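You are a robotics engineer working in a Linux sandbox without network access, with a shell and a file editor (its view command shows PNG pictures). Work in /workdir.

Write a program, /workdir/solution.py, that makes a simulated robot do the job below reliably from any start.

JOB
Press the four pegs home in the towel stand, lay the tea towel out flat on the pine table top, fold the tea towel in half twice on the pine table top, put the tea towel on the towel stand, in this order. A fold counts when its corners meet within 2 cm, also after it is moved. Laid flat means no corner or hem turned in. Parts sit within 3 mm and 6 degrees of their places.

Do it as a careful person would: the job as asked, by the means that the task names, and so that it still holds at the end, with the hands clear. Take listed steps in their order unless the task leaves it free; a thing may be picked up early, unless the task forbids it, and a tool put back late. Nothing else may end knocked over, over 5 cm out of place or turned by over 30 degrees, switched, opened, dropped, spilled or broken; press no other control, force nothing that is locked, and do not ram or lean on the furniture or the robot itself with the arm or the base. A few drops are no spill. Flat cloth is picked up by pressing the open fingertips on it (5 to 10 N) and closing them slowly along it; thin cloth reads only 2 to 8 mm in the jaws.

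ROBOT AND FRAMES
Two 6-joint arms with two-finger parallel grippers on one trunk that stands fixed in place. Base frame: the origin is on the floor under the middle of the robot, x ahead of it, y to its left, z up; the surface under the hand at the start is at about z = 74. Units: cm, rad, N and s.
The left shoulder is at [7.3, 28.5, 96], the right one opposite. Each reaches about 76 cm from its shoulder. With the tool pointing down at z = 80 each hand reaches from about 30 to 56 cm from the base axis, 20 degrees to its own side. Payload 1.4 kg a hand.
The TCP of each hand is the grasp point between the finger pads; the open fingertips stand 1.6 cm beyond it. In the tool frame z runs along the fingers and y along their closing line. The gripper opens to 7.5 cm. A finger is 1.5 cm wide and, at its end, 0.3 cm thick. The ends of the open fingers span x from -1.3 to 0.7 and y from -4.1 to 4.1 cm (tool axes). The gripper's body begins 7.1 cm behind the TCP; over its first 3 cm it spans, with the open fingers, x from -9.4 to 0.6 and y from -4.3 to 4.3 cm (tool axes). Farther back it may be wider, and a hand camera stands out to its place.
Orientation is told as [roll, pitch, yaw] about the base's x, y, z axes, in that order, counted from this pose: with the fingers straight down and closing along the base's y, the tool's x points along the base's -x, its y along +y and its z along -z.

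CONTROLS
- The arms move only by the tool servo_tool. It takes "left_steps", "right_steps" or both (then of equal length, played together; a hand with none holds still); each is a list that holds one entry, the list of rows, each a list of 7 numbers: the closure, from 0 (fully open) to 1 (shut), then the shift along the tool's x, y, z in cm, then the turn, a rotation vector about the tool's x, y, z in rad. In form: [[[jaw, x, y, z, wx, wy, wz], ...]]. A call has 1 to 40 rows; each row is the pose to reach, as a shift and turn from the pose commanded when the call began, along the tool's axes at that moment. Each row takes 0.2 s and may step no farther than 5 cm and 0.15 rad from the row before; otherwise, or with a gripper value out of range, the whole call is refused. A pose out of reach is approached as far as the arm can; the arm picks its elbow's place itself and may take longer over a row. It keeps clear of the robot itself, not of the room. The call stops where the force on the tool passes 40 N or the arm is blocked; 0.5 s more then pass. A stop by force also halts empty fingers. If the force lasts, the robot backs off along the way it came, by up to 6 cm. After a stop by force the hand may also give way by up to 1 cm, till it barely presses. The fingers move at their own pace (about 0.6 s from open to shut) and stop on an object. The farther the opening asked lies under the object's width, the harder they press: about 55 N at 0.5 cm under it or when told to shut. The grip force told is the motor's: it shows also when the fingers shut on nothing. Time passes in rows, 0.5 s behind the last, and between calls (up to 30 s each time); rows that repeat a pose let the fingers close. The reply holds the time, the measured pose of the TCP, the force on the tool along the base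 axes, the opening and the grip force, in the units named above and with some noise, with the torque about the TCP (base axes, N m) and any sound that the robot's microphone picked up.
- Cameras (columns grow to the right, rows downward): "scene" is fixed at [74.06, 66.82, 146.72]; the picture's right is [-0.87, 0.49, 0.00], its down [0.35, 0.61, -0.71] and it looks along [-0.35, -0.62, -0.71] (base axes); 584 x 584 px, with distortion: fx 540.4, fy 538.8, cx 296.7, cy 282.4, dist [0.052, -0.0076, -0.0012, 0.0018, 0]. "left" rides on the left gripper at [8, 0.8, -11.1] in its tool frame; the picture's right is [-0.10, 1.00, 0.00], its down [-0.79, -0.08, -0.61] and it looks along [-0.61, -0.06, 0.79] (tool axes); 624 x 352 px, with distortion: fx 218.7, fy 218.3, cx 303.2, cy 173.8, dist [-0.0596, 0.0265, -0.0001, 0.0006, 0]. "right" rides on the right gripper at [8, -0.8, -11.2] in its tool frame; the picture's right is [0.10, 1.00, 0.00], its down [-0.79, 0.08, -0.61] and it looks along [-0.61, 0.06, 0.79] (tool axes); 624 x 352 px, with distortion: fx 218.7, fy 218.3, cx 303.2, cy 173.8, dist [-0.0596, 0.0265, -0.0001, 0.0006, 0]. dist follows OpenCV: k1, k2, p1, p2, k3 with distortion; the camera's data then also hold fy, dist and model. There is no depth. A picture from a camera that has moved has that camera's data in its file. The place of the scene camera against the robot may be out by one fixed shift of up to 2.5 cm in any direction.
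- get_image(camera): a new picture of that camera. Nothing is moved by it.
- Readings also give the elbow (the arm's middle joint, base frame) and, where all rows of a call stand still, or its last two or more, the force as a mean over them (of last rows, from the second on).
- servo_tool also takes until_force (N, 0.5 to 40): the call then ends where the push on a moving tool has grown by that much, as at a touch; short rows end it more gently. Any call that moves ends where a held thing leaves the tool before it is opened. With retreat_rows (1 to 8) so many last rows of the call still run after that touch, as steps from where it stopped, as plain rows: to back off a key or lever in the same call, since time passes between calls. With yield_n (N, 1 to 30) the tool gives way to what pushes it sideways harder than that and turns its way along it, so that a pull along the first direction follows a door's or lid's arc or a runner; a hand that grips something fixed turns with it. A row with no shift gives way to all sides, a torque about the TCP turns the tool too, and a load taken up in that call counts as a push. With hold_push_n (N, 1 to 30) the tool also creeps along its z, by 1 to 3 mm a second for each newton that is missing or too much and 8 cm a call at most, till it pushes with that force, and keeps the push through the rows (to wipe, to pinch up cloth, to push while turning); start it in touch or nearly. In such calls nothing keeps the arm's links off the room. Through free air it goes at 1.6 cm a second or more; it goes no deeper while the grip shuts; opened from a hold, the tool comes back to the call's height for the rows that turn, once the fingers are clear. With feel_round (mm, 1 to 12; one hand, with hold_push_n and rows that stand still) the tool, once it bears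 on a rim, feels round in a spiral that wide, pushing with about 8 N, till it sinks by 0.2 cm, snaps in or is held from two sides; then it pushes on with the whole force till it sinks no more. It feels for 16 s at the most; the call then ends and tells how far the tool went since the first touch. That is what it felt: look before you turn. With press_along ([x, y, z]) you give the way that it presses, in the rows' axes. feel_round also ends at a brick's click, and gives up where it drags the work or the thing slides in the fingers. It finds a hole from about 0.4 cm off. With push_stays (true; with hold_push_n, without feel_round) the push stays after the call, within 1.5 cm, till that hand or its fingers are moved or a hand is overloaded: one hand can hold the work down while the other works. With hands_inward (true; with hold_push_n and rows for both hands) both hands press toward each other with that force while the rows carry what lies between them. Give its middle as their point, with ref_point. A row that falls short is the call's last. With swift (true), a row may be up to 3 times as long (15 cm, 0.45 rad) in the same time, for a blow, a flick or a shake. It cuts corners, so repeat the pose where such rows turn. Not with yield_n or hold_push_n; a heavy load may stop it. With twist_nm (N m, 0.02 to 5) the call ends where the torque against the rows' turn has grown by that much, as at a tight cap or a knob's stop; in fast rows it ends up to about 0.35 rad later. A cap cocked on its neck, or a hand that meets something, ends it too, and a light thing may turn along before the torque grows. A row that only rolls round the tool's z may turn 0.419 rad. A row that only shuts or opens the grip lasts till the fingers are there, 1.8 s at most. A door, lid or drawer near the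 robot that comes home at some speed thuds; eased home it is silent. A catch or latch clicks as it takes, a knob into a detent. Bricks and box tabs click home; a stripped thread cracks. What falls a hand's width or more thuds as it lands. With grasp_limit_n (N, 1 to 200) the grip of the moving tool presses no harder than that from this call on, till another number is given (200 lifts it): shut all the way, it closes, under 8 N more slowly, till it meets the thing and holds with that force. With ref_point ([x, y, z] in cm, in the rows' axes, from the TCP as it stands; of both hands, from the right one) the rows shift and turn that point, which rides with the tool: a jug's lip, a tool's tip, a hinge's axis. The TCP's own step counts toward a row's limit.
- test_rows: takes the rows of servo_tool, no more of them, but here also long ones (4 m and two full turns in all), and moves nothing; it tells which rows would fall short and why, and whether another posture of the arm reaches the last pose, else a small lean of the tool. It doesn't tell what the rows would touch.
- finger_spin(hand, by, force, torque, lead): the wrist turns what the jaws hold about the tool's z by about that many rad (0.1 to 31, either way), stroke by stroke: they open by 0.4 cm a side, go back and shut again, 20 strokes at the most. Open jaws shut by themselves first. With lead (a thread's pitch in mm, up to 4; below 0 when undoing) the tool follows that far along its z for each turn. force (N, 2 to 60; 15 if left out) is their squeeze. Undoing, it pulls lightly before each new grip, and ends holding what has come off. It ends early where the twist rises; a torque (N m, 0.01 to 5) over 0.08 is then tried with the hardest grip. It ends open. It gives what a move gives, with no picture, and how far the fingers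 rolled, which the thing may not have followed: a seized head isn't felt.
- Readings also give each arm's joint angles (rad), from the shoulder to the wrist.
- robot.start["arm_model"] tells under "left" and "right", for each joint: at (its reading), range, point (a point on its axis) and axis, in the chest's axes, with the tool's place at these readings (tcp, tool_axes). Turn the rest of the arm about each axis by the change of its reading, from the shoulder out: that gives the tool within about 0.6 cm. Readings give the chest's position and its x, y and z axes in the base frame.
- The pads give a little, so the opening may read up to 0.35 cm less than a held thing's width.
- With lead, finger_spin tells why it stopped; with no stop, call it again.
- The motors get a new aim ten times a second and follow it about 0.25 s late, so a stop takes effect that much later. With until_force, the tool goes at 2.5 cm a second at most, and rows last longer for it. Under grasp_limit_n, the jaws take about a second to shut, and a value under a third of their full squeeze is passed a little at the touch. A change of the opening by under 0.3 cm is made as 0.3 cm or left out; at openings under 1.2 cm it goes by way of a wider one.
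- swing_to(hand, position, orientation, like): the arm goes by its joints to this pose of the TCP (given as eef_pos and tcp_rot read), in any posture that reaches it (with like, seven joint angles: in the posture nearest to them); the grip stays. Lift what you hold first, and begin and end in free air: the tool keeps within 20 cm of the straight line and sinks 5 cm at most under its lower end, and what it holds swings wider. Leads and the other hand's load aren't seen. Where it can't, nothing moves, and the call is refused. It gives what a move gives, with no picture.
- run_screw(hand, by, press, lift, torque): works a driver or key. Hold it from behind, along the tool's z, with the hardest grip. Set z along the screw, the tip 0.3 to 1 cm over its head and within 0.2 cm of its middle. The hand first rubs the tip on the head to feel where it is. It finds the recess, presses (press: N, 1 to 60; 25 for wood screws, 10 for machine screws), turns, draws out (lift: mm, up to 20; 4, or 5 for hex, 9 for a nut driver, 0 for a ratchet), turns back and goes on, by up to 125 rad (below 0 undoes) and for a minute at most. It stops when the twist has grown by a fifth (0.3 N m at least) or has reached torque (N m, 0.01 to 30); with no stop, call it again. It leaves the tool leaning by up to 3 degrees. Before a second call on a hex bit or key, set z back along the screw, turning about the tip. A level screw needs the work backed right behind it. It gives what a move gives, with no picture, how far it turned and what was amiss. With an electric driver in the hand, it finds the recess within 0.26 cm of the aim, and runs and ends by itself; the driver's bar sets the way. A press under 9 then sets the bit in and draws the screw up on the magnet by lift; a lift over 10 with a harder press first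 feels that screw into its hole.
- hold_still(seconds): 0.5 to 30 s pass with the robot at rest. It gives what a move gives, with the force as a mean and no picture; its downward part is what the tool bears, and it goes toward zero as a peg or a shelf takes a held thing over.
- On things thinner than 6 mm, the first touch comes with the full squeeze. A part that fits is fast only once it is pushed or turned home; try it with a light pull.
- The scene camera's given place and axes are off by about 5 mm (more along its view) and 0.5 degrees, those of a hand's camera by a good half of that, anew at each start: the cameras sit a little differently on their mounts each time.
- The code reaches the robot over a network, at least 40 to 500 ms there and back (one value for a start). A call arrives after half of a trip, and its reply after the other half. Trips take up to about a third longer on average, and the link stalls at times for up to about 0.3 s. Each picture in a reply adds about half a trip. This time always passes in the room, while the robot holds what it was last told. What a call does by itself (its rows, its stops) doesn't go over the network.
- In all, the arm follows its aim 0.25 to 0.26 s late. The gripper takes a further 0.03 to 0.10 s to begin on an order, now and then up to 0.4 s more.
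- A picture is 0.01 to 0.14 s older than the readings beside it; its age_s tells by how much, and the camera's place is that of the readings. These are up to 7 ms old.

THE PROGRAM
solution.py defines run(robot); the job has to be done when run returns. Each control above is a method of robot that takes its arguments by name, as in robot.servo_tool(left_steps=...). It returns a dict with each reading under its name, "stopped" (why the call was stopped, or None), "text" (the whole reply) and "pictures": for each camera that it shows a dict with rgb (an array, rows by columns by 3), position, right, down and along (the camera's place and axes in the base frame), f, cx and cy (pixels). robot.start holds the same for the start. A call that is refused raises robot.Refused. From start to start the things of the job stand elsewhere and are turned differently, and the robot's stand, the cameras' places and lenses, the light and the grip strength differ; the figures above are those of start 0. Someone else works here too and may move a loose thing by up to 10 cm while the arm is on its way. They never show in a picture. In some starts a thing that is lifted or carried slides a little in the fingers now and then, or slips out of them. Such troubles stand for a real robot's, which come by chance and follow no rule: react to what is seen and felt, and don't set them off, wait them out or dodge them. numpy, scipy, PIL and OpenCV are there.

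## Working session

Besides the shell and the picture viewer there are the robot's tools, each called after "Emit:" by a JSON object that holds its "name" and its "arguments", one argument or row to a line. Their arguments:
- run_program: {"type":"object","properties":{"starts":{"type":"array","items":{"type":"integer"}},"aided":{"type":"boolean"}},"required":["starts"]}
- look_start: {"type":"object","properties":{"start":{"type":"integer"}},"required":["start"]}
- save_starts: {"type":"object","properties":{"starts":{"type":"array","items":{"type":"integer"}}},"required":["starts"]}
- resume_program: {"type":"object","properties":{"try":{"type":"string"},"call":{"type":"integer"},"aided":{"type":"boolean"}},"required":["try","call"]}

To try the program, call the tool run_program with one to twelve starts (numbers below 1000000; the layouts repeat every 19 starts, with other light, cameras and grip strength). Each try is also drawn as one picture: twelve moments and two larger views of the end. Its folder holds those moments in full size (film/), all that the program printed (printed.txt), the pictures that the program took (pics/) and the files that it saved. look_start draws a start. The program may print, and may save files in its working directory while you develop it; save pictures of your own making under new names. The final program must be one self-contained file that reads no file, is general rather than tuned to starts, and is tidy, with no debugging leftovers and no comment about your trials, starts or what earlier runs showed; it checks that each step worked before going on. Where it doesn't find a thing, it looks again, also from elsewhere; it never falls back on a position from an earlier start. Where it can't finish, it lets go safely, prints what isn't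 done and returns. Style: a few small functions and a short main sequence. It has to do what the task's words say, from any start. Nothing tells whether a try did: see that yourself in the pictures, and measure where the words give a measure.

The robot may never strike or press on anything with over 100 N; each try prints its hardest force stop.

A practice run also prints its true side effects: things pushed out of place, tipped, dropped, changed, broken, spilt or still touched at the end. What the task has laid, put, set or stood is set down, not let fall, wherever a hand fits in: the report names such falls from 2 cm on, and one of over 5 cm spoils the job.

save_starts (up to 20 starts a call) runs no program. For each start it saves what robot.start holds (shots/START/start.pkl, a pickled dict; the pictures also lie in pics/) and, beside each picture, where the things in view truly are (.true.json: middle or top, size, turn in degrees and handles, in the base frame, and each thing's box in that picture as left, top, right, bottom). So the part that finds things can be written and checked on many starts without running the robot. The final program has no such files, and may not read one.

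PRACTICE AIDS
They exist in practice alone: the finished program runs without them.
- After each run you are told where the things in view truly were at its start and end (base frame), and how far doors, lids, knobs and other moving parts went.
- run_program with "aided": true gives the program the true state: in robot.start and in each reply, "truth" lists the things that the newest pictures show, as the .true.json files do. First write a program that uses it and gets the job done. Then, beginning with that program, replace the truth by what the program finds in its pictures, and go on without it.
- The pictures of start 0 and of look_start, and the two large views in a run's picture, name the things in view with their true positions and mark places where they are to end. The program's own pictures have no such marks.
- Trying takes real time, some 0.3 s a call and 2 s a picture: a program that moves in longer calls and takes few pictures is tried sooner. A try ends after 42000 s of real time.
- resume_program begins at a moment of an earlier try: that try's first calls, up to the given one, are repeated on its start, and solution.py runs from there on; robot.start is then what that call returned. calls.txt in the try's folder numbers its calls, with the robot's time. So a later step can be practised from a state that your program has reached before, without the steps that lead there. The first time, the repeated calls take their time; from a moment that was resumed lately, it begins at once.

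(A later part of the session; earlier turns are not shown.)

```bash
cd /workdir; wc -l src/*.py dev/*.py; cat dev/c.sh build.sh
```

```text
    79 src/p1_base.py
    93 src/p2_view.py
   114 src/p3_find.py
    65 src/p4_cloth.py
   186 src/p5_arm.py
    88 src/p6_cell.py
   178 src/p7_pegs.py
   371 src/p8_towel.py
    15 src/p9_main.py
    12 dev/an.py
     8 dev/an2.py
    31 dev/c1.py
    21 dev/c2.py
    24 dev/c3.py
    23 dev/c4.py
    41 dev/c5.py
    72 dev/c6.py
     1 dev/cases.py
    57 dev/clib.py
    16 dev/cv.py
    50 dev/debug.py
    13 dev/dj.py
    27 dev/dv.py
    15 dev/e1.py
     6 dev/e2.py
    18 dev/e3.py
    21 dev/e4.py
    41 dev/e5.py
    16 dev/fl.py
   168 dev/flib.py
    28 dev/geo.py
    61 dev/glib.py
    25 dev/k1.py
    23 dev/k10.py
    11 dev/k11.py
     8 dev/k12.py
    27 dev/k2.py
    41 dev/k3.py
     3 dev/k4.py
    19 dev/k5.py
     3 dev/k6.py
    23 dev/k7.py
    20 dev/k8.py
     3 dev/k9.py
    36 dev/kin.py
   162 dev/klib.py
    15 dev/lay.py
     8 dev/near.py
     7 dev/r2.py
    14 dev/r3.py
    32 dev/rlib.py
    18 dev/sh.py
    19 dev/sheet.py
    80 dev/spy.py
     8 dev/stack.py
    19 dev/t1.py
    21 dev/t10.py
    13 dev/t11.py
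    24 dev/t12.py
     8 dev/t13.py
    11 dev/t14.py
    28 dev/t15.py
    47 dev/t16.py
    13 dev/t17.py
    13 dev/t18.py
     3 dev/t19.py
    16 dev/t2.py
     9 dev/t20.py
     6 dev/t21.py
     8 dev/t22.py
    15 dev/t23.py
     5 dev/t24.py
    15 dev/t3.py
    12 dev/t4.py
    16 dev/t5.py
    42 dev/t6.py
    18 dev/t7.py
    14 dev/t8.py
     9 dev/t9.py
    16 dev/top.py
    75 dev/track.py
    10 dev/tuck.py
    23 dev/var.py
    21 dev/var0.py
    78 dev/vlib.py
    58 dev/wlib.py
    23 dev/x1.py
    15 dev/x2.py
    12 dev/x3.py
    46 dev/x4.py
    12 dev/x5.py
    85 dev/xlib.py
    11 dev/zoom.py
  3434 total
#!/bin/bash
# c.sh ["experiment body"]: build src + diagnostics (+ resume experiment)
cd /workdir
if [ -n "$1" ]; then sed -n '1,/^    return cell/p' dev/clib.py > dev/var.py; printf 'def experiment(robot):\n    %s\n' "$1" >> dev/var.py; ./build.sh dev/spy.py dev/var.py; else ./build.sh dev/spy.py; fi
#!/bin/bash
cd /workdir; cat src/p*.py dev/debug.py "$@" > solution.py; python3 -m py_compile solution.py; date
```

```bash
cd /workdir; cat src/p8_towel.py
```

```text
# ---------------------------------------------------------------- taking and leaving cloth

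def holds_cloth(arm):
    return 0.02 < arm.width() < 0.9


def check_held(*arms):
    if not all(map(holds_cloth, arms)):
        raise Trouble("the towel slipped out of the fingers")


def sight_corner(arm, guess, inward, facing):
    """Looks from straight above for the corner near guess. Gives its tip."""
    for height, ahead, aside in ((8, 4.5, 0), (12, 8, 2), (12, 8, -3)):
        tip = guess + height * UP + ahead * way(facing) + (1 + aside) * way(inward)
        arm.move(arm.placed(tip, lean(facing, -10) @ hand(facing), margins=[1.0]), jaw=0.5)
        found = find_corner(arm.look(), guess, inward, 4 + abs(aside))
        if found is not None:
            return found
    raise Trouble("a corner of the towel is not to be seen")


def pinch_pose(arm, edge, inward, facing, inset, gap=0.8):
    """One fingertip on the table just outside the cloth's edge, the other on the cloth; and the jaw for that."""
    middle = at(edge, TABLE) + (inset - gap) / 2 * way(inward)
    for tilt in sorted(range(-20, 42, 2), key=abs):
        turn = lean(inward, 3) @ lean(facing, tilt) @ hand(facing)
        point = middle - FINGER * turn[:, 2] - np.interp(tilt, [-8, 0, 8], [-0.3, 0.17, 0.65]) * turn[:, 0]
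        if arm.reaches(point, turn) and arm.reaches(point + 3 * UP, turn):
            return point, turn, 1 - (inset + gap) / OPENING
    raise Trouble("a corner of the towel is out of reach")


def close_slowly(arm, pose):
    play({arm: [pose] * 6}, {arm: np.linspace(arm.jaw, 1, 6)[1:]})


def press_down(arm, point, turn, jaw):
    """Presses the fingertips on what lies at this pose. Gives the point aimed at."""
    arm.move(*((point + h * UP, turn) for h in (6, 2.5, 1.5)), jaw=jaw)
    point = point - 0.6 * at(arm.pose()[0] - point, 0)
    arm.move((point + 0.7 * UP, turn), arm.pressing(point - 0.3 * UP, turn, 8), step=1.5)
    return point


def pinch(arm, point, turn, jaw):
    """Presses the open fingertips down, closes them along the cloth and lifts it a little."""
    point = press_down(arm, point, turn, jaw)
    close_slowly(arm, arm.goal())
    arm.move((point + 2 * UP, turn), step=2, jaw=1.0)
    return holds_cloth(arm)


def pinch_corner(arm, guess, inward, facing):
    for inset in (2.6, 2.9, 3.2, 2.6):
        corner = sight_corner(arm, guess, inward, facing)
        if pinch(arm, *pinch_pose(arm, corner, inward, facing, inset)):
            return
    raise Trouble("the towel could not be pinched up")


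def settle(tips, axes=(1, 1, 1), steps=4):
    """Pushes the commands on until the fingertips, which the joints' friction holds back, are at their places."""
    for _ in range(steps):
        misses = {arm: (tip - arm.tip()) * axes for arm, tip in tips.items()}
        misses = {arm: miss * min(1, 0.8 / norm(miss)) for arm, miss in misses.items() if norm(miss) > 0.25}
        if misses:
            together({arm: (arm.goal()[0] + miss, arm.goal()[1]) for arm, miss in misses.items()})


def slide(arm, start, vector, facing, jaw):
    """Presses the fingertips on the cloth at start and draws all that lies under them along by vector."""
    point, turn = arm.placed(start, hand(facing))
    arm.move((point + 8 * UP, turn), (point + 1.4 * UP, turn), jaw=jaw, step=2.5)
    arm.move(arm.pressing(point, turn, 5), step=0.8)
    end = arm.tip() + vector + max(0.7 - 0.2 * norm(vector), 0) * unit(vector)
    arm.move(arm.pressing(point + vector + unit(vector), turn, 5), step=0.8)
    settle({arm: end}, (1, 1, 0))
    arm.move((arm.pose()[0] + 6 * UP, turn), step=2)


def iron(arm, places, facing, jaw):
    """Presses the cloth flat at these places."""
    for place in places:
        point, turn = arm.placed(place, hand(facing))
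        arm.move((press_down(arm, point, turn, jaw) + 5 * UP, turn), step=2)


def iron_corner(arm, corner, inward, facing):
    corner = sight_corner(arm, corner, inward, facing)
    iron(arm, [corner + inset * way(inward) + 0.3 * UP for inset in (4.0, 2.8)], facing, 0.8)


def scoop(arm, lip, inward, side):
    """Brings the lower finger up under the cloth that juts out at lip and closes, so that no layer is pushed in.

    Gives the place on the cloth up to which the fingertips reach."""
    def lower_finger(out, up, jaw=0.0):
        across = np.cos(np.radians(tilt)) * way(inward) + np.sin(np.radians(tilt)) * UP
        return lip - out * way(inward) + up * UP + (1 - jaw) * OPENING / 2 * across

    for tilt in range(40, 10, -3):
        turn, start = lean(inward, tilt) @ hand(inward + side), OVERHANG + 0.9 - 2.4 * np.tan(np.radians(tilt))
        path = [tip_at(lower_finger(*place), turn) for place in ((4.4, 3), (4.4, 0), (start + 1.6, -2.4))]
        if arm.can_take(*((point - 0.4 * way(inward) - 0.8 * UP, turn) for point, _ in path)):
            break
    arm.move(*path, jaw=0.0, step=1.5)
    for share in (0, 0.35, 0.7, 1):
        arm.jaw = 0.45 * share
        settle({arm: lower_finger(start + share * (0.3 - start), 2.7 * share - 2.4, arm.jaw)}, steps=5)
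    reached, (point, turn) = arm.tip() - lower_finger(0, 0, arm.jaw) + lip, arm.goal()
    play({arm: [(point + 0.3 * k * UP, turn) for k in range(1, 7)]}, {arm: np.linspace(arm.jaw, 1, 6)[1:]})
    arm.grip(1.0)
    check_held(arm)
    return at(reached, TABLE)


def grip_at_edge(arm, edge, corner, course, inward, side):
    """Slides a corner out over the table's edge and takes all its layers by their faces.

    Gives the hand's turn and the way from the corner to the fingertips."""
    for attempt in range(4):
        corner = sight_corner(arm, corner, course + 45, inward + side)
        miss = (edge - OVERHANG - corner[0]) * way(0)
        if -0.4 - 0.5 * (attempt > 0) < miss[0] < 0.5 or attempt == 3:
            break
        slide(arm, at(corner, TABLE + 0.5) + 8 * way(course + 45), miss, inward + side, 0.5)
        corner = corner + miss
    lip = at(corner, TABLE) + (edge - corner[0]) / way(course + 45)[0] * way(course + 45)
    depth = at(scoop(arm, lip, inward, side) - corner, 0)
    return arm.goal()[1], depth


def let_go(cell, arm):
    """Opens a little and backs off along the corner, which lays that down."""
    arm.grip(0.72)
    point, turn = arm.pose()[0], arm.goal()[1]
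    out, upright = unit(at(-turn[:, 1] * np.sign(turn[2, 1]), 0)), hand(heading(-turn[:, 0]))
    tip = point + FINGER * turn[:, 2] + 3 * out
    arm.move(arm.placed(tip + 0.6 * UP, between((tip, turn), (tip, upright), 0.5)[1]),
             arm.placed(tip + 8 * UP, upright), step=1.5)
    cell.make_way(arm)


def lay_onto(cell, tips, course):
    """Brings the held corners back against course and down, with the fingertips to their places, and lets go.

    The right hand leaves some slack until the left one has opened."""
    left, right = cell.left, cell.right
    slack = {left: np.zeros(3), right: unit(tips[left][0] - tips[right][0])}

    def poses(ahead, height):
        return {arm: arm.placed(at(tip + slack[arm], TABLE + height) + ahead * way(course), turn, margins=[1.0])
                for arm, (tip, turn) in tips.items()}

    together(poses(6, 6.5), poses(3, 3.4), poses(0.8, 1.6), step=1.5)
    settle({arm: at(tip + slack[arm], TABLE + 1.8) for arm, (tip, _) in tips.items()})
    check_held(left, right)
    left.grip(0.72)
    settle({right: at(tips[right][0], TABLE + 1.8)})
    let_go(cell, right)
    let_go(cell, left)


# ---------------------------------------------------------------- the towel

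SPREAD_AT, SPREAD_COURSE = np.array([46.0, -18.5, TABLE]), 12
FOLD_COURSE = 70
OVERHANG = 2.25
WITHIN_REACH = np.array([41.0, -3.0, TABLE])


def locate_towel(cell, z=TABLE):
    """The towel's corners, anticlockwise from the near left one, and the area it covers."""
    cell.park(cell.left, cell.right)
    views = [cell.scene()]
    for arm, place, tilt in ((cell.right, [46, -24, 103], 40), (cell.right, [36, -30, 98], 10),
                             (cell.left, [38, 22, 101], 20), (None, None, None)):
        found = find_towel(views, z)
        if found is not None:
            return found
        if arm is not None:
            arm.move(arm.placed(np.array(place), lean(0, tilt) @ hand(0)))
            views.append(arm.look())
            cell.park(arm)
    raise Trouble("the towel is not to be seen")


def course_of(corners):
    """The heading from the towel's near hem to its far one."""
    return heading(corners[2:].sum(0) - corners[:2].sum(0))


def lies_flat(corners, area):
    sides = norm(corners - np.roll(corners, -1, 0)) - [TOWEL_WIDTH, TOWEL_LENGTH] * 2
    return sides.min() > -2.2 and area > 0.92 * TOWEL_WIDTH * TOWEL_LENGTH


def shake_out(cell):
    """Swings the towel forward by its near corners and draws it back down on the table."""
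    left, right, course = cell.left, cell.right, SPREAD_COURSE
    half = (TOWEL_WIDTH / 2 - 1.2) * way(course + 90)

    def held(ahead, height, forward=None):
        if forward is None:
            forward = min(np.interp(ahead, [-10, 28], [58, 88]), np.interp(height, [20, 33, 41], [55, 80, 90]))
        middle, side = SPREAD_AT + ahead * way(course) + height * UP, 12 + 23 * min(height / 20, 1)
        turns = (lean(course, forward) @ lean(course - 90, tilt) @ hand(course - 90) for tilt in (side, 0))
        return {arm: arm.placed(middle + sign * half, turn, course, [1.0])
                for arm, sign, turn in zip((left, right), (1, -1), turns)}

    def low(ahead, height, tilt):
        middle = SPREAD_AT + ahead * way(course) + height * UP
        return {arm: arm.placed(middle + sign * half, lean(course - sign * 45, tilt) @ hand(course - 90 - sign * 45))
                for arm, sign in ((left, 1), (right, -1))}

    together(held(3, 20, 20), held(0, 44), held(-8, 44), step=2.5, rest=8)
    check_held(left, right)
    swing = [held(*place) for place in ((4, 44), (17, 43), (28, 41), (28, 41), (28, 33), (26, 24), (23, 22))]
    play({arm: [station[arm] for station in swing] for arm in (left, right)}, swift=True)
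    together(held(14, 19, 45), low(7, 12, 29), low(2.5, 6, 19), low(0, 1.5, 15), step=3)
    together({arm: arm.goal() for arm in (left, right)}, jaw=0.6)
    together({arm: (arm.goal()[0] + 8 * UP, arm.goal()[1]) for arm in (left, right)}, step=2)


def take_near_corners(cell, corners):
    """Pinches up the two near corners. The left hand first draws its corner closer if that is at the end of its reach."""
    left, right, course, corner = cell.left, cell.right, course_of(corners), corners[0]
    pinch_corner(right, corners[1], course + 45, course - 45)
    start, corner = corner, corner if norm((corner - left.root)[:2]) < 50 else WITHIN_REACH
    hem = at(corner - right.tip(), 0)
    right.shift(max(norm(hem) - TOWEL_WIDTH + 5, 0) * unit(hem), step=2)
    if corner is WITHIN_REACH:
        inset = 2.8 * way(course - 45) + 0.1 * UP
        slide(left, start + inset, corner - start, course - 45, 1.0)
    pinch_corner(left, corner, course - 45, course - 135)


def lay_flat(cell):
    corners, _ = locate_towel(cell)
    for _ in range(3):
        take_near_corners(cell, corners)
        shake_out(cell)
        corners, area = locate_towel(cell)
        if lies_flat(corners, area):
            return corners
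    raise Trouble("the towel does not lie flat")


def folding_spot(cell):
    """The place on the table's near edge for the towel's corners, with room between the tray and the stand."""
    for place in ([41, -30], [45, -25], [38, -34]):
        cell.right.move(cell.right.placed(at(place, 97), lean(90, -12) @ hand(90)))
        view = cell.right.look()
        edge, tray = find_edge(view), find_tray(view)
        if edge is not None and tray is not None:
            break
    else:
        raise Trouble("the table's edge and the tray are not to be seen")
    cell.park(cell.right)
    across = way(FOLD_COURSE)
    least = (tray @ across).max() + 4
    most = (square(cell.locate_stand(), BOARD_HALF, TABLE) @ across).min() - TOWEL_LENGTH / 2 - 3.5
    return np.array([edge, (min(max(least, np.array([edge, -7.5, 0]) @ across), most) - edge * across[0]) / across[1], TABLE])


def hem_held(cell, middle, course, ahead, height, forward, askew=0):
    """The poses in which the hands hold the near hem across course, so far ahead of middle and so high."""
    middle, half = middle + ahead * way(course) + height * UP, (TOWEL_WIDTH / 2 - 1.4) * way(course + 90)
    outward = np.interp(course, [SPREAD_COURSE, FOLD_COURSE], [SPREAD_COURSE, -40])
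    return {cell.left: cell.left.placed(middle + half, lean(outward, 0.8 * forward) @ hand(course - 90 - askew)),
            cell.right: cell.right.placed(middle - half - np.interp(height, [15, 36], [0, 1.5]) * UP,
                                          lean(course, forward) @ hand(course - 90))}


def lift_towel(cell, corners):
    take_near_corners(cell, corners)
    together(hem_held(cell, corners[:2].mean(0), course_of(corners), 4, 20, 20),
             hem_held(cell, SPREAD_AT, FOLD_COURSE - 30, -2, 42, 45), step=2.5)


def fold_once(cell, spot):
    """Trails the hanging towel's lower half on the table from spot on and lays the held corners on its corners."""
    left, right, course = cell.left, cell.right, FOLD_COURSE
    aim = spot - 1.5 * way(course - 90)
    for _ in range(6):
        held = partial(hem_held, cell, aim + TOWEL_WIDTH / 2 * way(course - 90), course)
        together(held(3, 36, 40), held(-5, 42, 40), step=2.5, rest=3)
        together(held(-5, 40.2, 40), held(5, 36.5, 40), held(12.5, 30.5, 40), held(19, 24, 40), held(23.5, 18, 35),
                 held(13, 13, 5, 14), step=2)
        check_held(left, right)
        near = find_corner(left.look(), spot + way(0), FOLD_COURSE - 45, 7)
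        far = None if near is None else find_corner(right.look(), near + TOWEL_WIDTH * way(FOLD_COURSE - 90), 115, 7)
        if far is not None:
            miss, veer = spot - near, FOLD_COURSE - 90 - heading(far - near)
            if abs(miss[0]) < 1.8 and abs(miss[1]) < 1.8 and abs(veer) < 4 and norm(far - near) > TOWEL_WIDTH - 1.5:
                break
            course += 0.7 * veer
        if near is not None:
            aim = aim + 0.8 * (spot - near)
    else:
        raise Trouble("the towel's lower half does not come to lie straight")
    course = FOLD_COURSE - veer
    lay_onto(cell, {right: (far + 1.6 * way(course + 15), lean(course + 45, 32) @ hand(course - 45)),
                    left: (near + 2.5 * way(course - 28), lean(course - 45, 30) @ hand(course - 140))}, course)
    iron(left, [near + (TOWEL_LENGTH / 2 - 1.7) * way(course) + d * way(course - 90) + 0.2 * UP for d in (15, 9, 3.2)],
         course - 180, 0.6)
    cell.make_way(left)
    iron_corner(right, near, course - 45, course + 45)
    return near, course - 90


def fold_again(cell, spot, corner, course):
    """Hangs the once folded towel over the table's edge, draws it up again and lays its ends together there."""
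    left, right, inward = cell.left, cell.right, min(course + 45, 12)
    turn, depth = grip_at_edge(right, spot[0], corner, course, inward, 90)
    end = at(right.tip() - depth, TABLE + 0.6) + (TOWEL_LENGTH / 2 - 0.6) * way(course + 90)
    pinch_corner(left, end, course - 35, course + 55)
    span, course = (left.tip() - right.tip()) @ way(course + 90) + 0.9, FOLD_COURSE - 84
    aim, pull = spot + way(course + 90), 29.5

    def held(ahead, height, skew=0):
        tip = aim + ahead * way(course) + height * UP
        return {right: right.placed(tip, lean(course + 90, 30) @ hand(course + 100), margins=[1.5]),
                left: left.placed(tip + span * way(course + 90) - skew * way(course),
                                  lean(course - 90, 30) @ hand(course + 75))}

    log('span', span)
    for _ in range(5):
        together(held(3, 12), held(1, 24), held(-7.5, 34), step=2.5, rest=3)
        together(held(-7.5, 25), held(0.5, 24), held(9.5, 20, 0.5), held(17.5, 13, 0.8), held(pull - 4, 7, 0.8),
                 held(pull, 5, 0.8), held(pull - 5, 9.5), held(pull - 10, 12), held(pull - 17, 10.5), step=2)
        check_held(left, right)
        corner = find_corner(right.look(), spot, course + 45, 7)
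        end = find_corner(left.look(), spot + 0.8 * UP + (TOWEL_LENGTH / 2 - 1) * way(course + 90), course - 45, 7)
        if corner is not None:
            miss = spot + [1, 0.5, 0] - corner
            if end is not None and miss[0] < 1.7 and abs(miss[1]) < 3:
                break
            aim, pull = aim + 0.8 * miss[1] * way(course + 90), pull + max(miss[0], 0)
    else:
        raise Trouble("the towel's lower half does not come to lie on the table")
    course = heading(end - corner) - 90
    tip = corner + depth + 0.3 * way(inward)
    lay_onto(cell, {left: (tip + (span - 0.9) * way(course + 90), lean(course - 35, 25) @ hand(course + 55)),
                    right: (tip, turn)}, course)
    iron_corner(left, corner, course + 45, course - 45)
    return corner, course


def put_on_stand(cell, spot, corner, course):
    """The left hand takes all four corners, hangs the towel over the stand and lays it down towards itself."""
    arm, inward = cell.left, min(course + 45, 15)
    stand = cell.locate_stand()
    grip_at_edge(arm, spot[0], corner, course, inward, -90)

    def held(place, ahead, height, forward):
        course = place[2]
        return arm.placed(at(place, BOARD + height) + ahead * way(course), lean(course, forward) @ hand(course - 90))

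    start = at(arm.tip(), inward)
    arm.move(held(start, 2, 3, 35), held(start, 6, 10, 20), held(start, 12, 30, 20), step=2.5)
    arm.move(held(stand, 14, 33, 30), held(stand, 15, 27, 30), step=2.5, rest=4)
    check_held(arm)
    arm.move(*(held(stand, *place) for place in (
        (14, 24, 30), (9, 21, 25), (3, 15, 20), (-3, 8, 25), (-6.5, 3.5, 35), (-8, 1.2, 42))), step=2)
    let_go(cell, arm)
    iron_corner(arm, at(stand, BOARD) - 11 * way(stand[2]), stand[2], stand[2] - 90)
    cell.make_way(arm)
```

```bash
cd /workdir; cat src/p1_base.py src/p2_view.py src/p3_find.py src/p4_cloth.py
```

```text
"""Pegs into the towel stand, tea towel laid flat, folded twice and put on the stand."""
import contextlib
import copy
import itertools
import re
from functools import partial, reduce

import cv2
import numpy as np
from scipy.optimize import least_squares
from scipy.spatial.transform import Rotation

TABLE = 74.0
BOARD = TABLE + 1.7
BOARD_HALF, HOLE_HALF, HOLE_RADIUS = 14.0, 12.25, 0.92
PEG_LENGTH, PEG_RADIUS = 6.0, 0.9
TOWEL_LENGTH, TOWEL_WIDTH = 40.0, 34.0
TRAY = np.array([[4.5, 11, 0], [-4.5, 11, 0], [-4.5, -11, 0], [4.5, -11, 0]])
UP = np.array([0.0, 0.0, 1.0])
DOWN = np.diag([-1.0, 1.0, -1.0])
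RANDOM = np.random.default_rng(0)


class Trouble(Exception):
    """A step could not be done."""


# ---------------------------------------------------------------- geometry

def rot(vector):
    return Rotation.from_rotvec(np.array(vector, float)).as_matrix()


def rotvec(matrix):
    return Rotation.from_matrix(matrix).as_rotvec()


def norm(vector):
    return np.linalg.norm(vector, axis=-1)


def unit(vector):
    return vector / (norm(vector)[..., None] + 1e-9)


def at(point, z):
    return np.array([point[0], point[1], z], float)


def way(degrees):
    """The level direction with this heading."""
    angle = np.radians(degrees)
    return np.stack([np.cos(angle), np.sin(angle), 0 * angle], -1)


def heading(vector):
    return np.degrees(np.arctan2(vector[1], vector[0]))


def motion(pivot, vector):
    """The turn by a rotation vector about pivot, as a 4 x 4 matrix."""
    matrix = np.eye(4)
    matrix[:3, :3] = rot(vector)
    matrix[:3, 3] = pivot - matrix[:3, :3] @ pivot
    return matrix


def moved(matrix, point, axes):
    return matrix[:3, :3] @ point + matrix[:3, 3], matrix[:3, :3] @ axes


def lean(towards, degrees):
    """The turn that swings downward fingers towards a heading."""
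    return rot(way(towards - 90.0) * np.radians(degrees))


def hand(facing):
    """Fingers straight down, the hand's camera looking towards this heading."""
    return rot(UP * np.radians(facing)) @ DOWN


# ---------------------------------------------------------------- pictures

class View:
    """A picture with the place of its camera."""

    def __init__(self, picture):
        self.rgb = picture["rgb"].astype(np.float32)
        self.eye = np.array(picture["position"], float)
        self.axes = np.array([picture[k] for k in ("right", "down", "along")], float)
        self.focal, self.middle = np.array([picture["f"], picture["fy"]]), np.array([picture["cx"], picture["cy"]])
        self.dist = picture["dist"]
        self.hidden = np.zeros(self.rgb.shape[:2], np.uint8)

    def corrected(self, error, shift=0.0):
        view, (eye, axes) = copy.copy(self), moved(error, self.eye, self.axes.T)
        view.eye, view.axes = eye + shift, axes.T
        return view

    def project(self, points):
        local = (np.asarray(points) - self.eye) @ self.axes.T
        depth = np.maximum(local[..., 2], 1e-3)
        x, y = np.clip(local[..., 0] / depth, -3, 3), np.clip(local[..., 1] / depth, -3, 3)
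        k1, k2, p1, p2, k3 = self.dist
        r2 = np.minimum(x * x + y * y, 3.5)
        gain = 1 + r2 * (k1 + r2 * (k2 + r2 * k3))
        u = x * gain + 2 * p1 * x * y + p2 * (r2 + 2 * x * x)
        v = y * gain + 2 * p2 * x * y + p1 * (r2 + 2 * y * y)
        return np.stack([u, v], -1) * self.focal + self.middle

    def slide(self, points, z):
        """The points moved along their lines of sight to the height z."""
        rays = np.asarray(points) - self.eye
        return self.eye + rays * (z - self.eye[2]) / rays[..., 2:]

    def hide(self, points, margin=7):
        """Marks the convex hull of the points as not to be looked at."""
        hull = cv2.convexHull(np.round(self.project(points)).astype(np.int32))
        cv2.fillConvexPoly(self.hidden, hull, 1)
        cv2.polylines(self.hidden, [hull], True, 1, margin)

    def tones(self, blur):
        """The blurred colours over the brightness around them; not a number where hidden."""
        around = cv2.blur(cv2.blur(self.rgb.mean(2), (31, 31)), (31, 31)) + 20
        tones = cv2.GaussianBlur(self.rgb, (0, 0), blur) / around[..., None]
        tones[self.hidden > 0] = np.nan
        return tones


def sample(image, pixels):
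    pixels = pixels.astype(np.float32)
    return cv2.remap(image, pixels[..., 0], pixels[..., 1], cv2.INTER_LINEAR, borderValue=(np.nan,) * 4)


def edge_merit(view, outlines, merit, blur):
    """How well each point of each convex outline lies on an edge; merit judges the tones inside and outside."""
    pixels, tones = view.project(outlines), view.tones(blur)
    outward = unit(np.gradient(pixels, axis=1)[..., ::-1] * [1, -1])
    sense = np.sign(((pixels - pixels.mean(1, keepdims=True)) * outward).sum((1, 2)))
    outward *= 1.4 * blur * sense[:, None, None]
    return np.nan_to_num(merit(sample(tones, pixels - outward), sample(tones, pixels + outward)))


def fit(view, outline, merit, guess, spread, blur=2.0, count=3000):
    """Searches guess +- spread for the values whose outline lies best on edges. Gives them and their merit."""
    guess, spread = np.array(guess, float), np.array(spread, float)
    tries = guess + spread * RANDOM.uniform(-1, 1, (count, len(guess)))
    for width in np.geomspace(blur, 0.8, 9):
        merits = edge_merit(view, outline(tries), merit, width).mean(1)
        best = tries[np.argsort(-merits)[:24]]
        pick = RANDOM.integers(0, len(best), (3, 600))
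        tries = best[pick[0] // 2] + 0.6 * (best[pick[1]] - best[pick[2]])
        tries += 0.008 * width * spread * RANDOM.normal(size=tries.shape)
        tries = np.clip(np.r_[best, tries], guess - spread, guess + spread)
    note(view, outline(best[:1])[0], merits.max(), best[0])
    return best[0], merits.max()


def black_inside(inside, outside):
    return np.tanh(np.maximum(0.8 - inside.sum(-1) / (outside.sum(-1) + 1e-3), 0) / 0.3)


def browner_inside(inside, outside):
    return np.tanh((outside - inside) @ [-0.1, 0.6, 0.5] / 0.2)


def any_edge(inside, outside):
    return np.tanh(norm(outside - inside) / 0.4)


def note(*a):
    pass


# ---------------------------------------------------------------- finding the stand and the pegs

def square(stand, half, z):
    """The corners of a square about the middle of a stand, which is given as x, y and heading."""
    return at(stand, z) + half * np.sqrt(2) * way(stand[2] + 45 + 90 * np.arange(4.0))


def on_board(values, points):
    """Points given about the middle of a board's top, for each row of values: x, y, z, heading and two tilts."""
    axes = Rotation.from_euler("zxy", values[:, 3:], degrees=True).as_matrix()
    return values[:, None, :3] + points @ axes.swapaxes(1, 2)


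def fit_board(view, tilt):
    """The place of the stand's board as a view shows it, seemingly tilted by up to tilt; or None."""
    out = way(np.repeat(90 * np.arange(4.0), 14))
    rim = BOARD_HALF * out + np.tile(np.linspace(-1, 1, 14), 4)[:, None] * (BOARD_HALF - 0.7) * np.cross(UP, out)

    def outline(v):
        top = on_board(v, rim)
        facing = ((view.eye - top) * (on_board(v, rim + out) - top)).sum(-1) > 0
        return top - (BOARD - TABLE) * facing[..., None] * UP

    found, _ = fit(view, outline, browner_inside, [54, 32, BOARD, 0, 0, 0], [17, 24, 0, 47, 0, 0], blur=6, count=9000)
    for blur in (4, 2):
        found, merit = fit(view, outline, browner_inside, found, [2.5, 2.5, 3, 5, tilt, tilt], blur)
    return found if merit > 0.4 else None


def find_stand(view):
    """The stand's x, y and heading, or None."""
    found = fit_board(view, 0)
    return None if found is None else np.r_[view.slide(found[:3], BOARD)[:2], found[3]]


def find_hole(view, guess, spread, least=0.45):
    """The middle of a hole near guess and at its height, or None."""
    rim = guess + HOLE_RADIUS * way(np.arange(0, 360, 10.0))
    shift, merit = fit(view, lambda v: rim + v[:, None], black_inside, [0, 0, 0], [spread, spread, 0], blur=1.5)
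    return guess + shift if merit > least else None


def peg_outline(eye, middles, axes):
    """Outlines of pegs with these middles and directions."""
    axes = np.broadcast_to(unit(axes), middles.shape)
    side = PEG_RADIUS * unit(np.cross(axes, eye - middles))
    near, half = np.cross(side, axes), PEG_LENGTH / 2 - 0.05
    level = ((eye - middles) * axes).sum(1)[:, None]
    angles = np.linspace(0.25, np.pi - 0.25, 9)[:, None, None]
    run = np.linspace(0.4 - half, half - 0.4, 11)[:, None, None]
    parts = []
    for end in (1, -1):
        bulge = end * np.sign(level + end * half) * near
        parts += [end * (side * np.cos(angles) - half * axes) + bulge * np.sin(angles), end * (run * axes - side)]
    return middles[:, None] + np.concatenate(parts).swapaxes(0, 1)


def peg_edge(inside, outside):
    """An edge with bare wood inside it."""
    red, green, blue = np.moveaxis(inside / (inside.sum(-1, keepdims=True) + 0.1), -1, 0)
    return any_edge(inside, outside) * np.clip((red - blue) / 0.06, 0, 1) * np.clip((0.2 - red + green) / 0.05, 0, 1)


def find_standing_peg(view, foot, spread, count=3000, least=0.2):
    """The foot of an upright peg within spread of foot and at its height, or None."""
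    def outline(v):
        return peg_outline(view.eye, v, UP)

    rise = PEG_LENGTH / 2 * UP
    middle, _ = fit(view, outline, peg_edge, foot + rise, at(spread * np.ones(2), 0), count=count)
    middle, merit = fit(view, outline, peg_edge, middle, [0.6, 0.6, 0.6], blur=1.2, count=1000)
    return at(middle, foot[2]) if merit > least else None


def find_foot(view, foot):
    """Where the foot of the upright peg in the fingers shows, near the given place; that place if it doesn't."""
    rim = np.roll(peg_outline(view.eye, (foot + PEG_LENGTH / 2 * UP)[None], UP)[0], 2, axis=0)[:13]
    shift, merit = fit(view, lambda v: rim + v[:, None], any_edge, [0, 0, 0], [0.7, 0.7, 0], blur=1.5, count=1000)
    return foot + shift if merit > 0.2 else foot


def find_miss(view, foot, hole):
    """The way from a peg's foot on the board to the hole under it, by the black crescent beside the foot."""
    away = unit(at(foot - view.eye, 0))
    axes, patch = np.array([away, np.cross(UP, away)]), np.float32([[3, 3], [3, -3], [-3, -3], [-3, 3]])
    corners = view.project(foot + patch @ axes).astype(np.float32)
    grid = np.stack(np.meshgrid(*map(np.arange, corners.min(0).round(), corners.max(0))), -1).astype(np.float32)
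    u, v = np.moveaxis(cv2.perspectiveTransform(grid, cv2.getPerspectiveTransform(corners, patch)), -1, 0).astype(float)
    guess, distance = axes @ (hole - foot), away @ (foot - view.eye)
    used = ((np.hypot(u - guess[0], v - guess[1]) < 1.45) | (np.hypot(u, v) < 1.3)) & (u < 0.7)
    grey = sample(view.rgb.mean(2), grid)[used]
    grey, shade = grey / np.median(grey), np.exp(-(v / 0.7) ** 2)

    def drawn(edge, blur):
        return cv2.GaussianBlur(np.clip(0.5 - edge / (np.hypot(*np.gradient(edge)) + 1e-6), 0, 1), (0, 0), blur)

    def misfit(x):
        du, dv = u - x[0], v - x[1]
        peg_rim = np.hypot(np.minimum(du, 0), dv) - PEG_RADIUS * (1 + np.maximum(du, 0) / distance)
        peg = drawn(peg_rim, x[4])
        board = 1 - drawn(np.minimum(peg_rim, np.hypot(du - x[2], dv - x[3]) - HOLE_RADIUS), x[4])
        tones = [peg * k for k in (1, v, v * v, shade)] + [board * k for k in (1, u, v, v * v, shade, u * shade)]
        tones, rest = np.stack(tones, -1)[used], grey - 0.13 * (1 - board - peg)[used]
        return np.r_[tones @ np.linalg.lstsq(tones, rest, rcond=None)[0] - rest, 2 * x[:2], 2 * (x[4] - 0.8)]

    bounds = [-1, -1, -3, -3, 0.4], [1, 1, 3, 3, 1.5]
    best = min((least_squares(misfit, [0, 0, *np.clip(start, -2, 2), 0.8], bounds=bounds, loss="soft_l1", f_scale=0.1,
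                              x_scale=0.1, max_nfev=25) for start in (guess, [-0.3, 0.3], [-0.3, -0.3])),
               key=lambda result: result.cost)
    chamfer = 0.17 * min(distance / (view.eye - foot)[2], 1.6)
    log('   fit', best.x, best.cost)
    return (best.x[2:4] + [chamfer, 0]) @ axes


# ---------------------------------------------------------------- finding the towel and room to fold it

def redness(view, points):
    """How much redder than the rest of the view it is at these points; not a number where they aren't seen."""
    red, green, blue = np.moveaxis(cv2.GaussianBlur(view.rgb, (0, 0), 0.6) + 12, -1, 0)
    image = np.where(view.hidden, np.nan, np.log(red * blue / green ** 2))
    return sample(image - np.nanpercentile(image, 30), view.project(points))


def towel_rim(views, middle, half, pitch):
    """The outline of the largest red patch within half of middle and at its height, and which points of it are sure.

    Later views fill in what the first one doesn't show."""
    steps = np.arange(-half, half, pitch)
    grid = middle + np.stack([*np.meshgrid(steps, steps), np.zeros((len(steps), len(steps)))], -1)
    red = reduce(lambda old, new: np.where(np.isnan(old), new, old), [redness(view, grid) for view in views])
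    stripes = cv2.getStructuringElement(cv2.MORPH_ELLIPSE, (int(3.8 / pitch) | 1,) * 2)
    limit = max(0.5 * np.median(np.append(red[red > 0.3], 0.3)), 0.24)
    mask = cv2.morphologyEx(cv2.medianBlur(np.uint8(red > limit), 3), cv2.MORPH_CLOSE, stripes)
    patches = cv2.findContours(mask, cv2.RETR_EXTERNAL, cv2.CHAIN_APPROX_NONE)[0]
    columns, rows = max(patches, key=cv2.contourArea, default=np.zeros((0, 1, 2), int))[:, 0].T
    unseen = cv2.dilate(np.uint8(np.isnan(red)), np.ones((7, 7)), borderValue=1)
    return grid[rows, columns], unseen[rows, columns] == 0


def find_towel(views, z):
    """The towel's corners, anticlockwise from the near left one, and the area it covers; or None."""
    rim, sure = towel_rim(views, np.array([62, 0, z]), 58, 0.2)
    if len(rim) < 200 or not sure.all():
        return None
    corners = rim[(rim @ way(135 + 90 * np.arange(4)).T).argmax(0)]
    for k in 3 * [0, 1, 2, 3]:
        corners[k] = rim[(rim @ np.cross(corners[k - 3] - corners[k - 1], UP)).argmax()]
    nearest = np.argmin((corners + np.roll(corners, -1, 0))[:, 0])
    return np.roll(corners, -nearest, 0), cv2.contourArea(np.float32(rim[:, :2]))


def find_corner(view, guess, inward, spread=4.0):
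    """The tip of a corner within spread of guess and at its height, with the cloth lying towards inward; or None."""
    rim, sure = towel_rim([view], guess, spread + 8, 0.08)
    depths = np.where(norm(rim - guess) < spread + 0.5, rim @ way(inward), np.inf)
    if not np.isfinite(depths).any():
        return None
    close = norm(rim - rim[depths.argmin()]) < 1
    tip = rim[close & (depths < depths.min() + 0.2)].mean(0)
    return tip if sure[close].all() and norm(tip - guess) < spread else None


def find_tray(view):
    """The corners of the empty tray, or None."""
    rim = np.concatenate([np.linspace(a, b, 14)[1:-1] for a, b in zip(TRAY, np.roll(TRAY, -1, 0))])
    found, merit = fit(view, lambda v: on_board(v, rim), black_inside, [40, -27, TABLE + 1, 0, 0, 0],
                       [10, 15, 0, 25, 0, 0], blur=5, count=9000)
    return on_board(found[None], TRAY)[0] if merit > 0.2 else None


def find_edge(view):
    """How far ahead the table's near edge is, or None."""
    def outline(v):
        return np.array([[(x, y, TABLE) for y in range(-30, -4)] + [(90, 0, TABLE)] for x in v[:, 0]])

    found, merit = fit(view, outline, lambda inside, outside: black_inside(outside, inside), [31], [8], count=200)
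    return found[0] if merit > 0.3 else None
```

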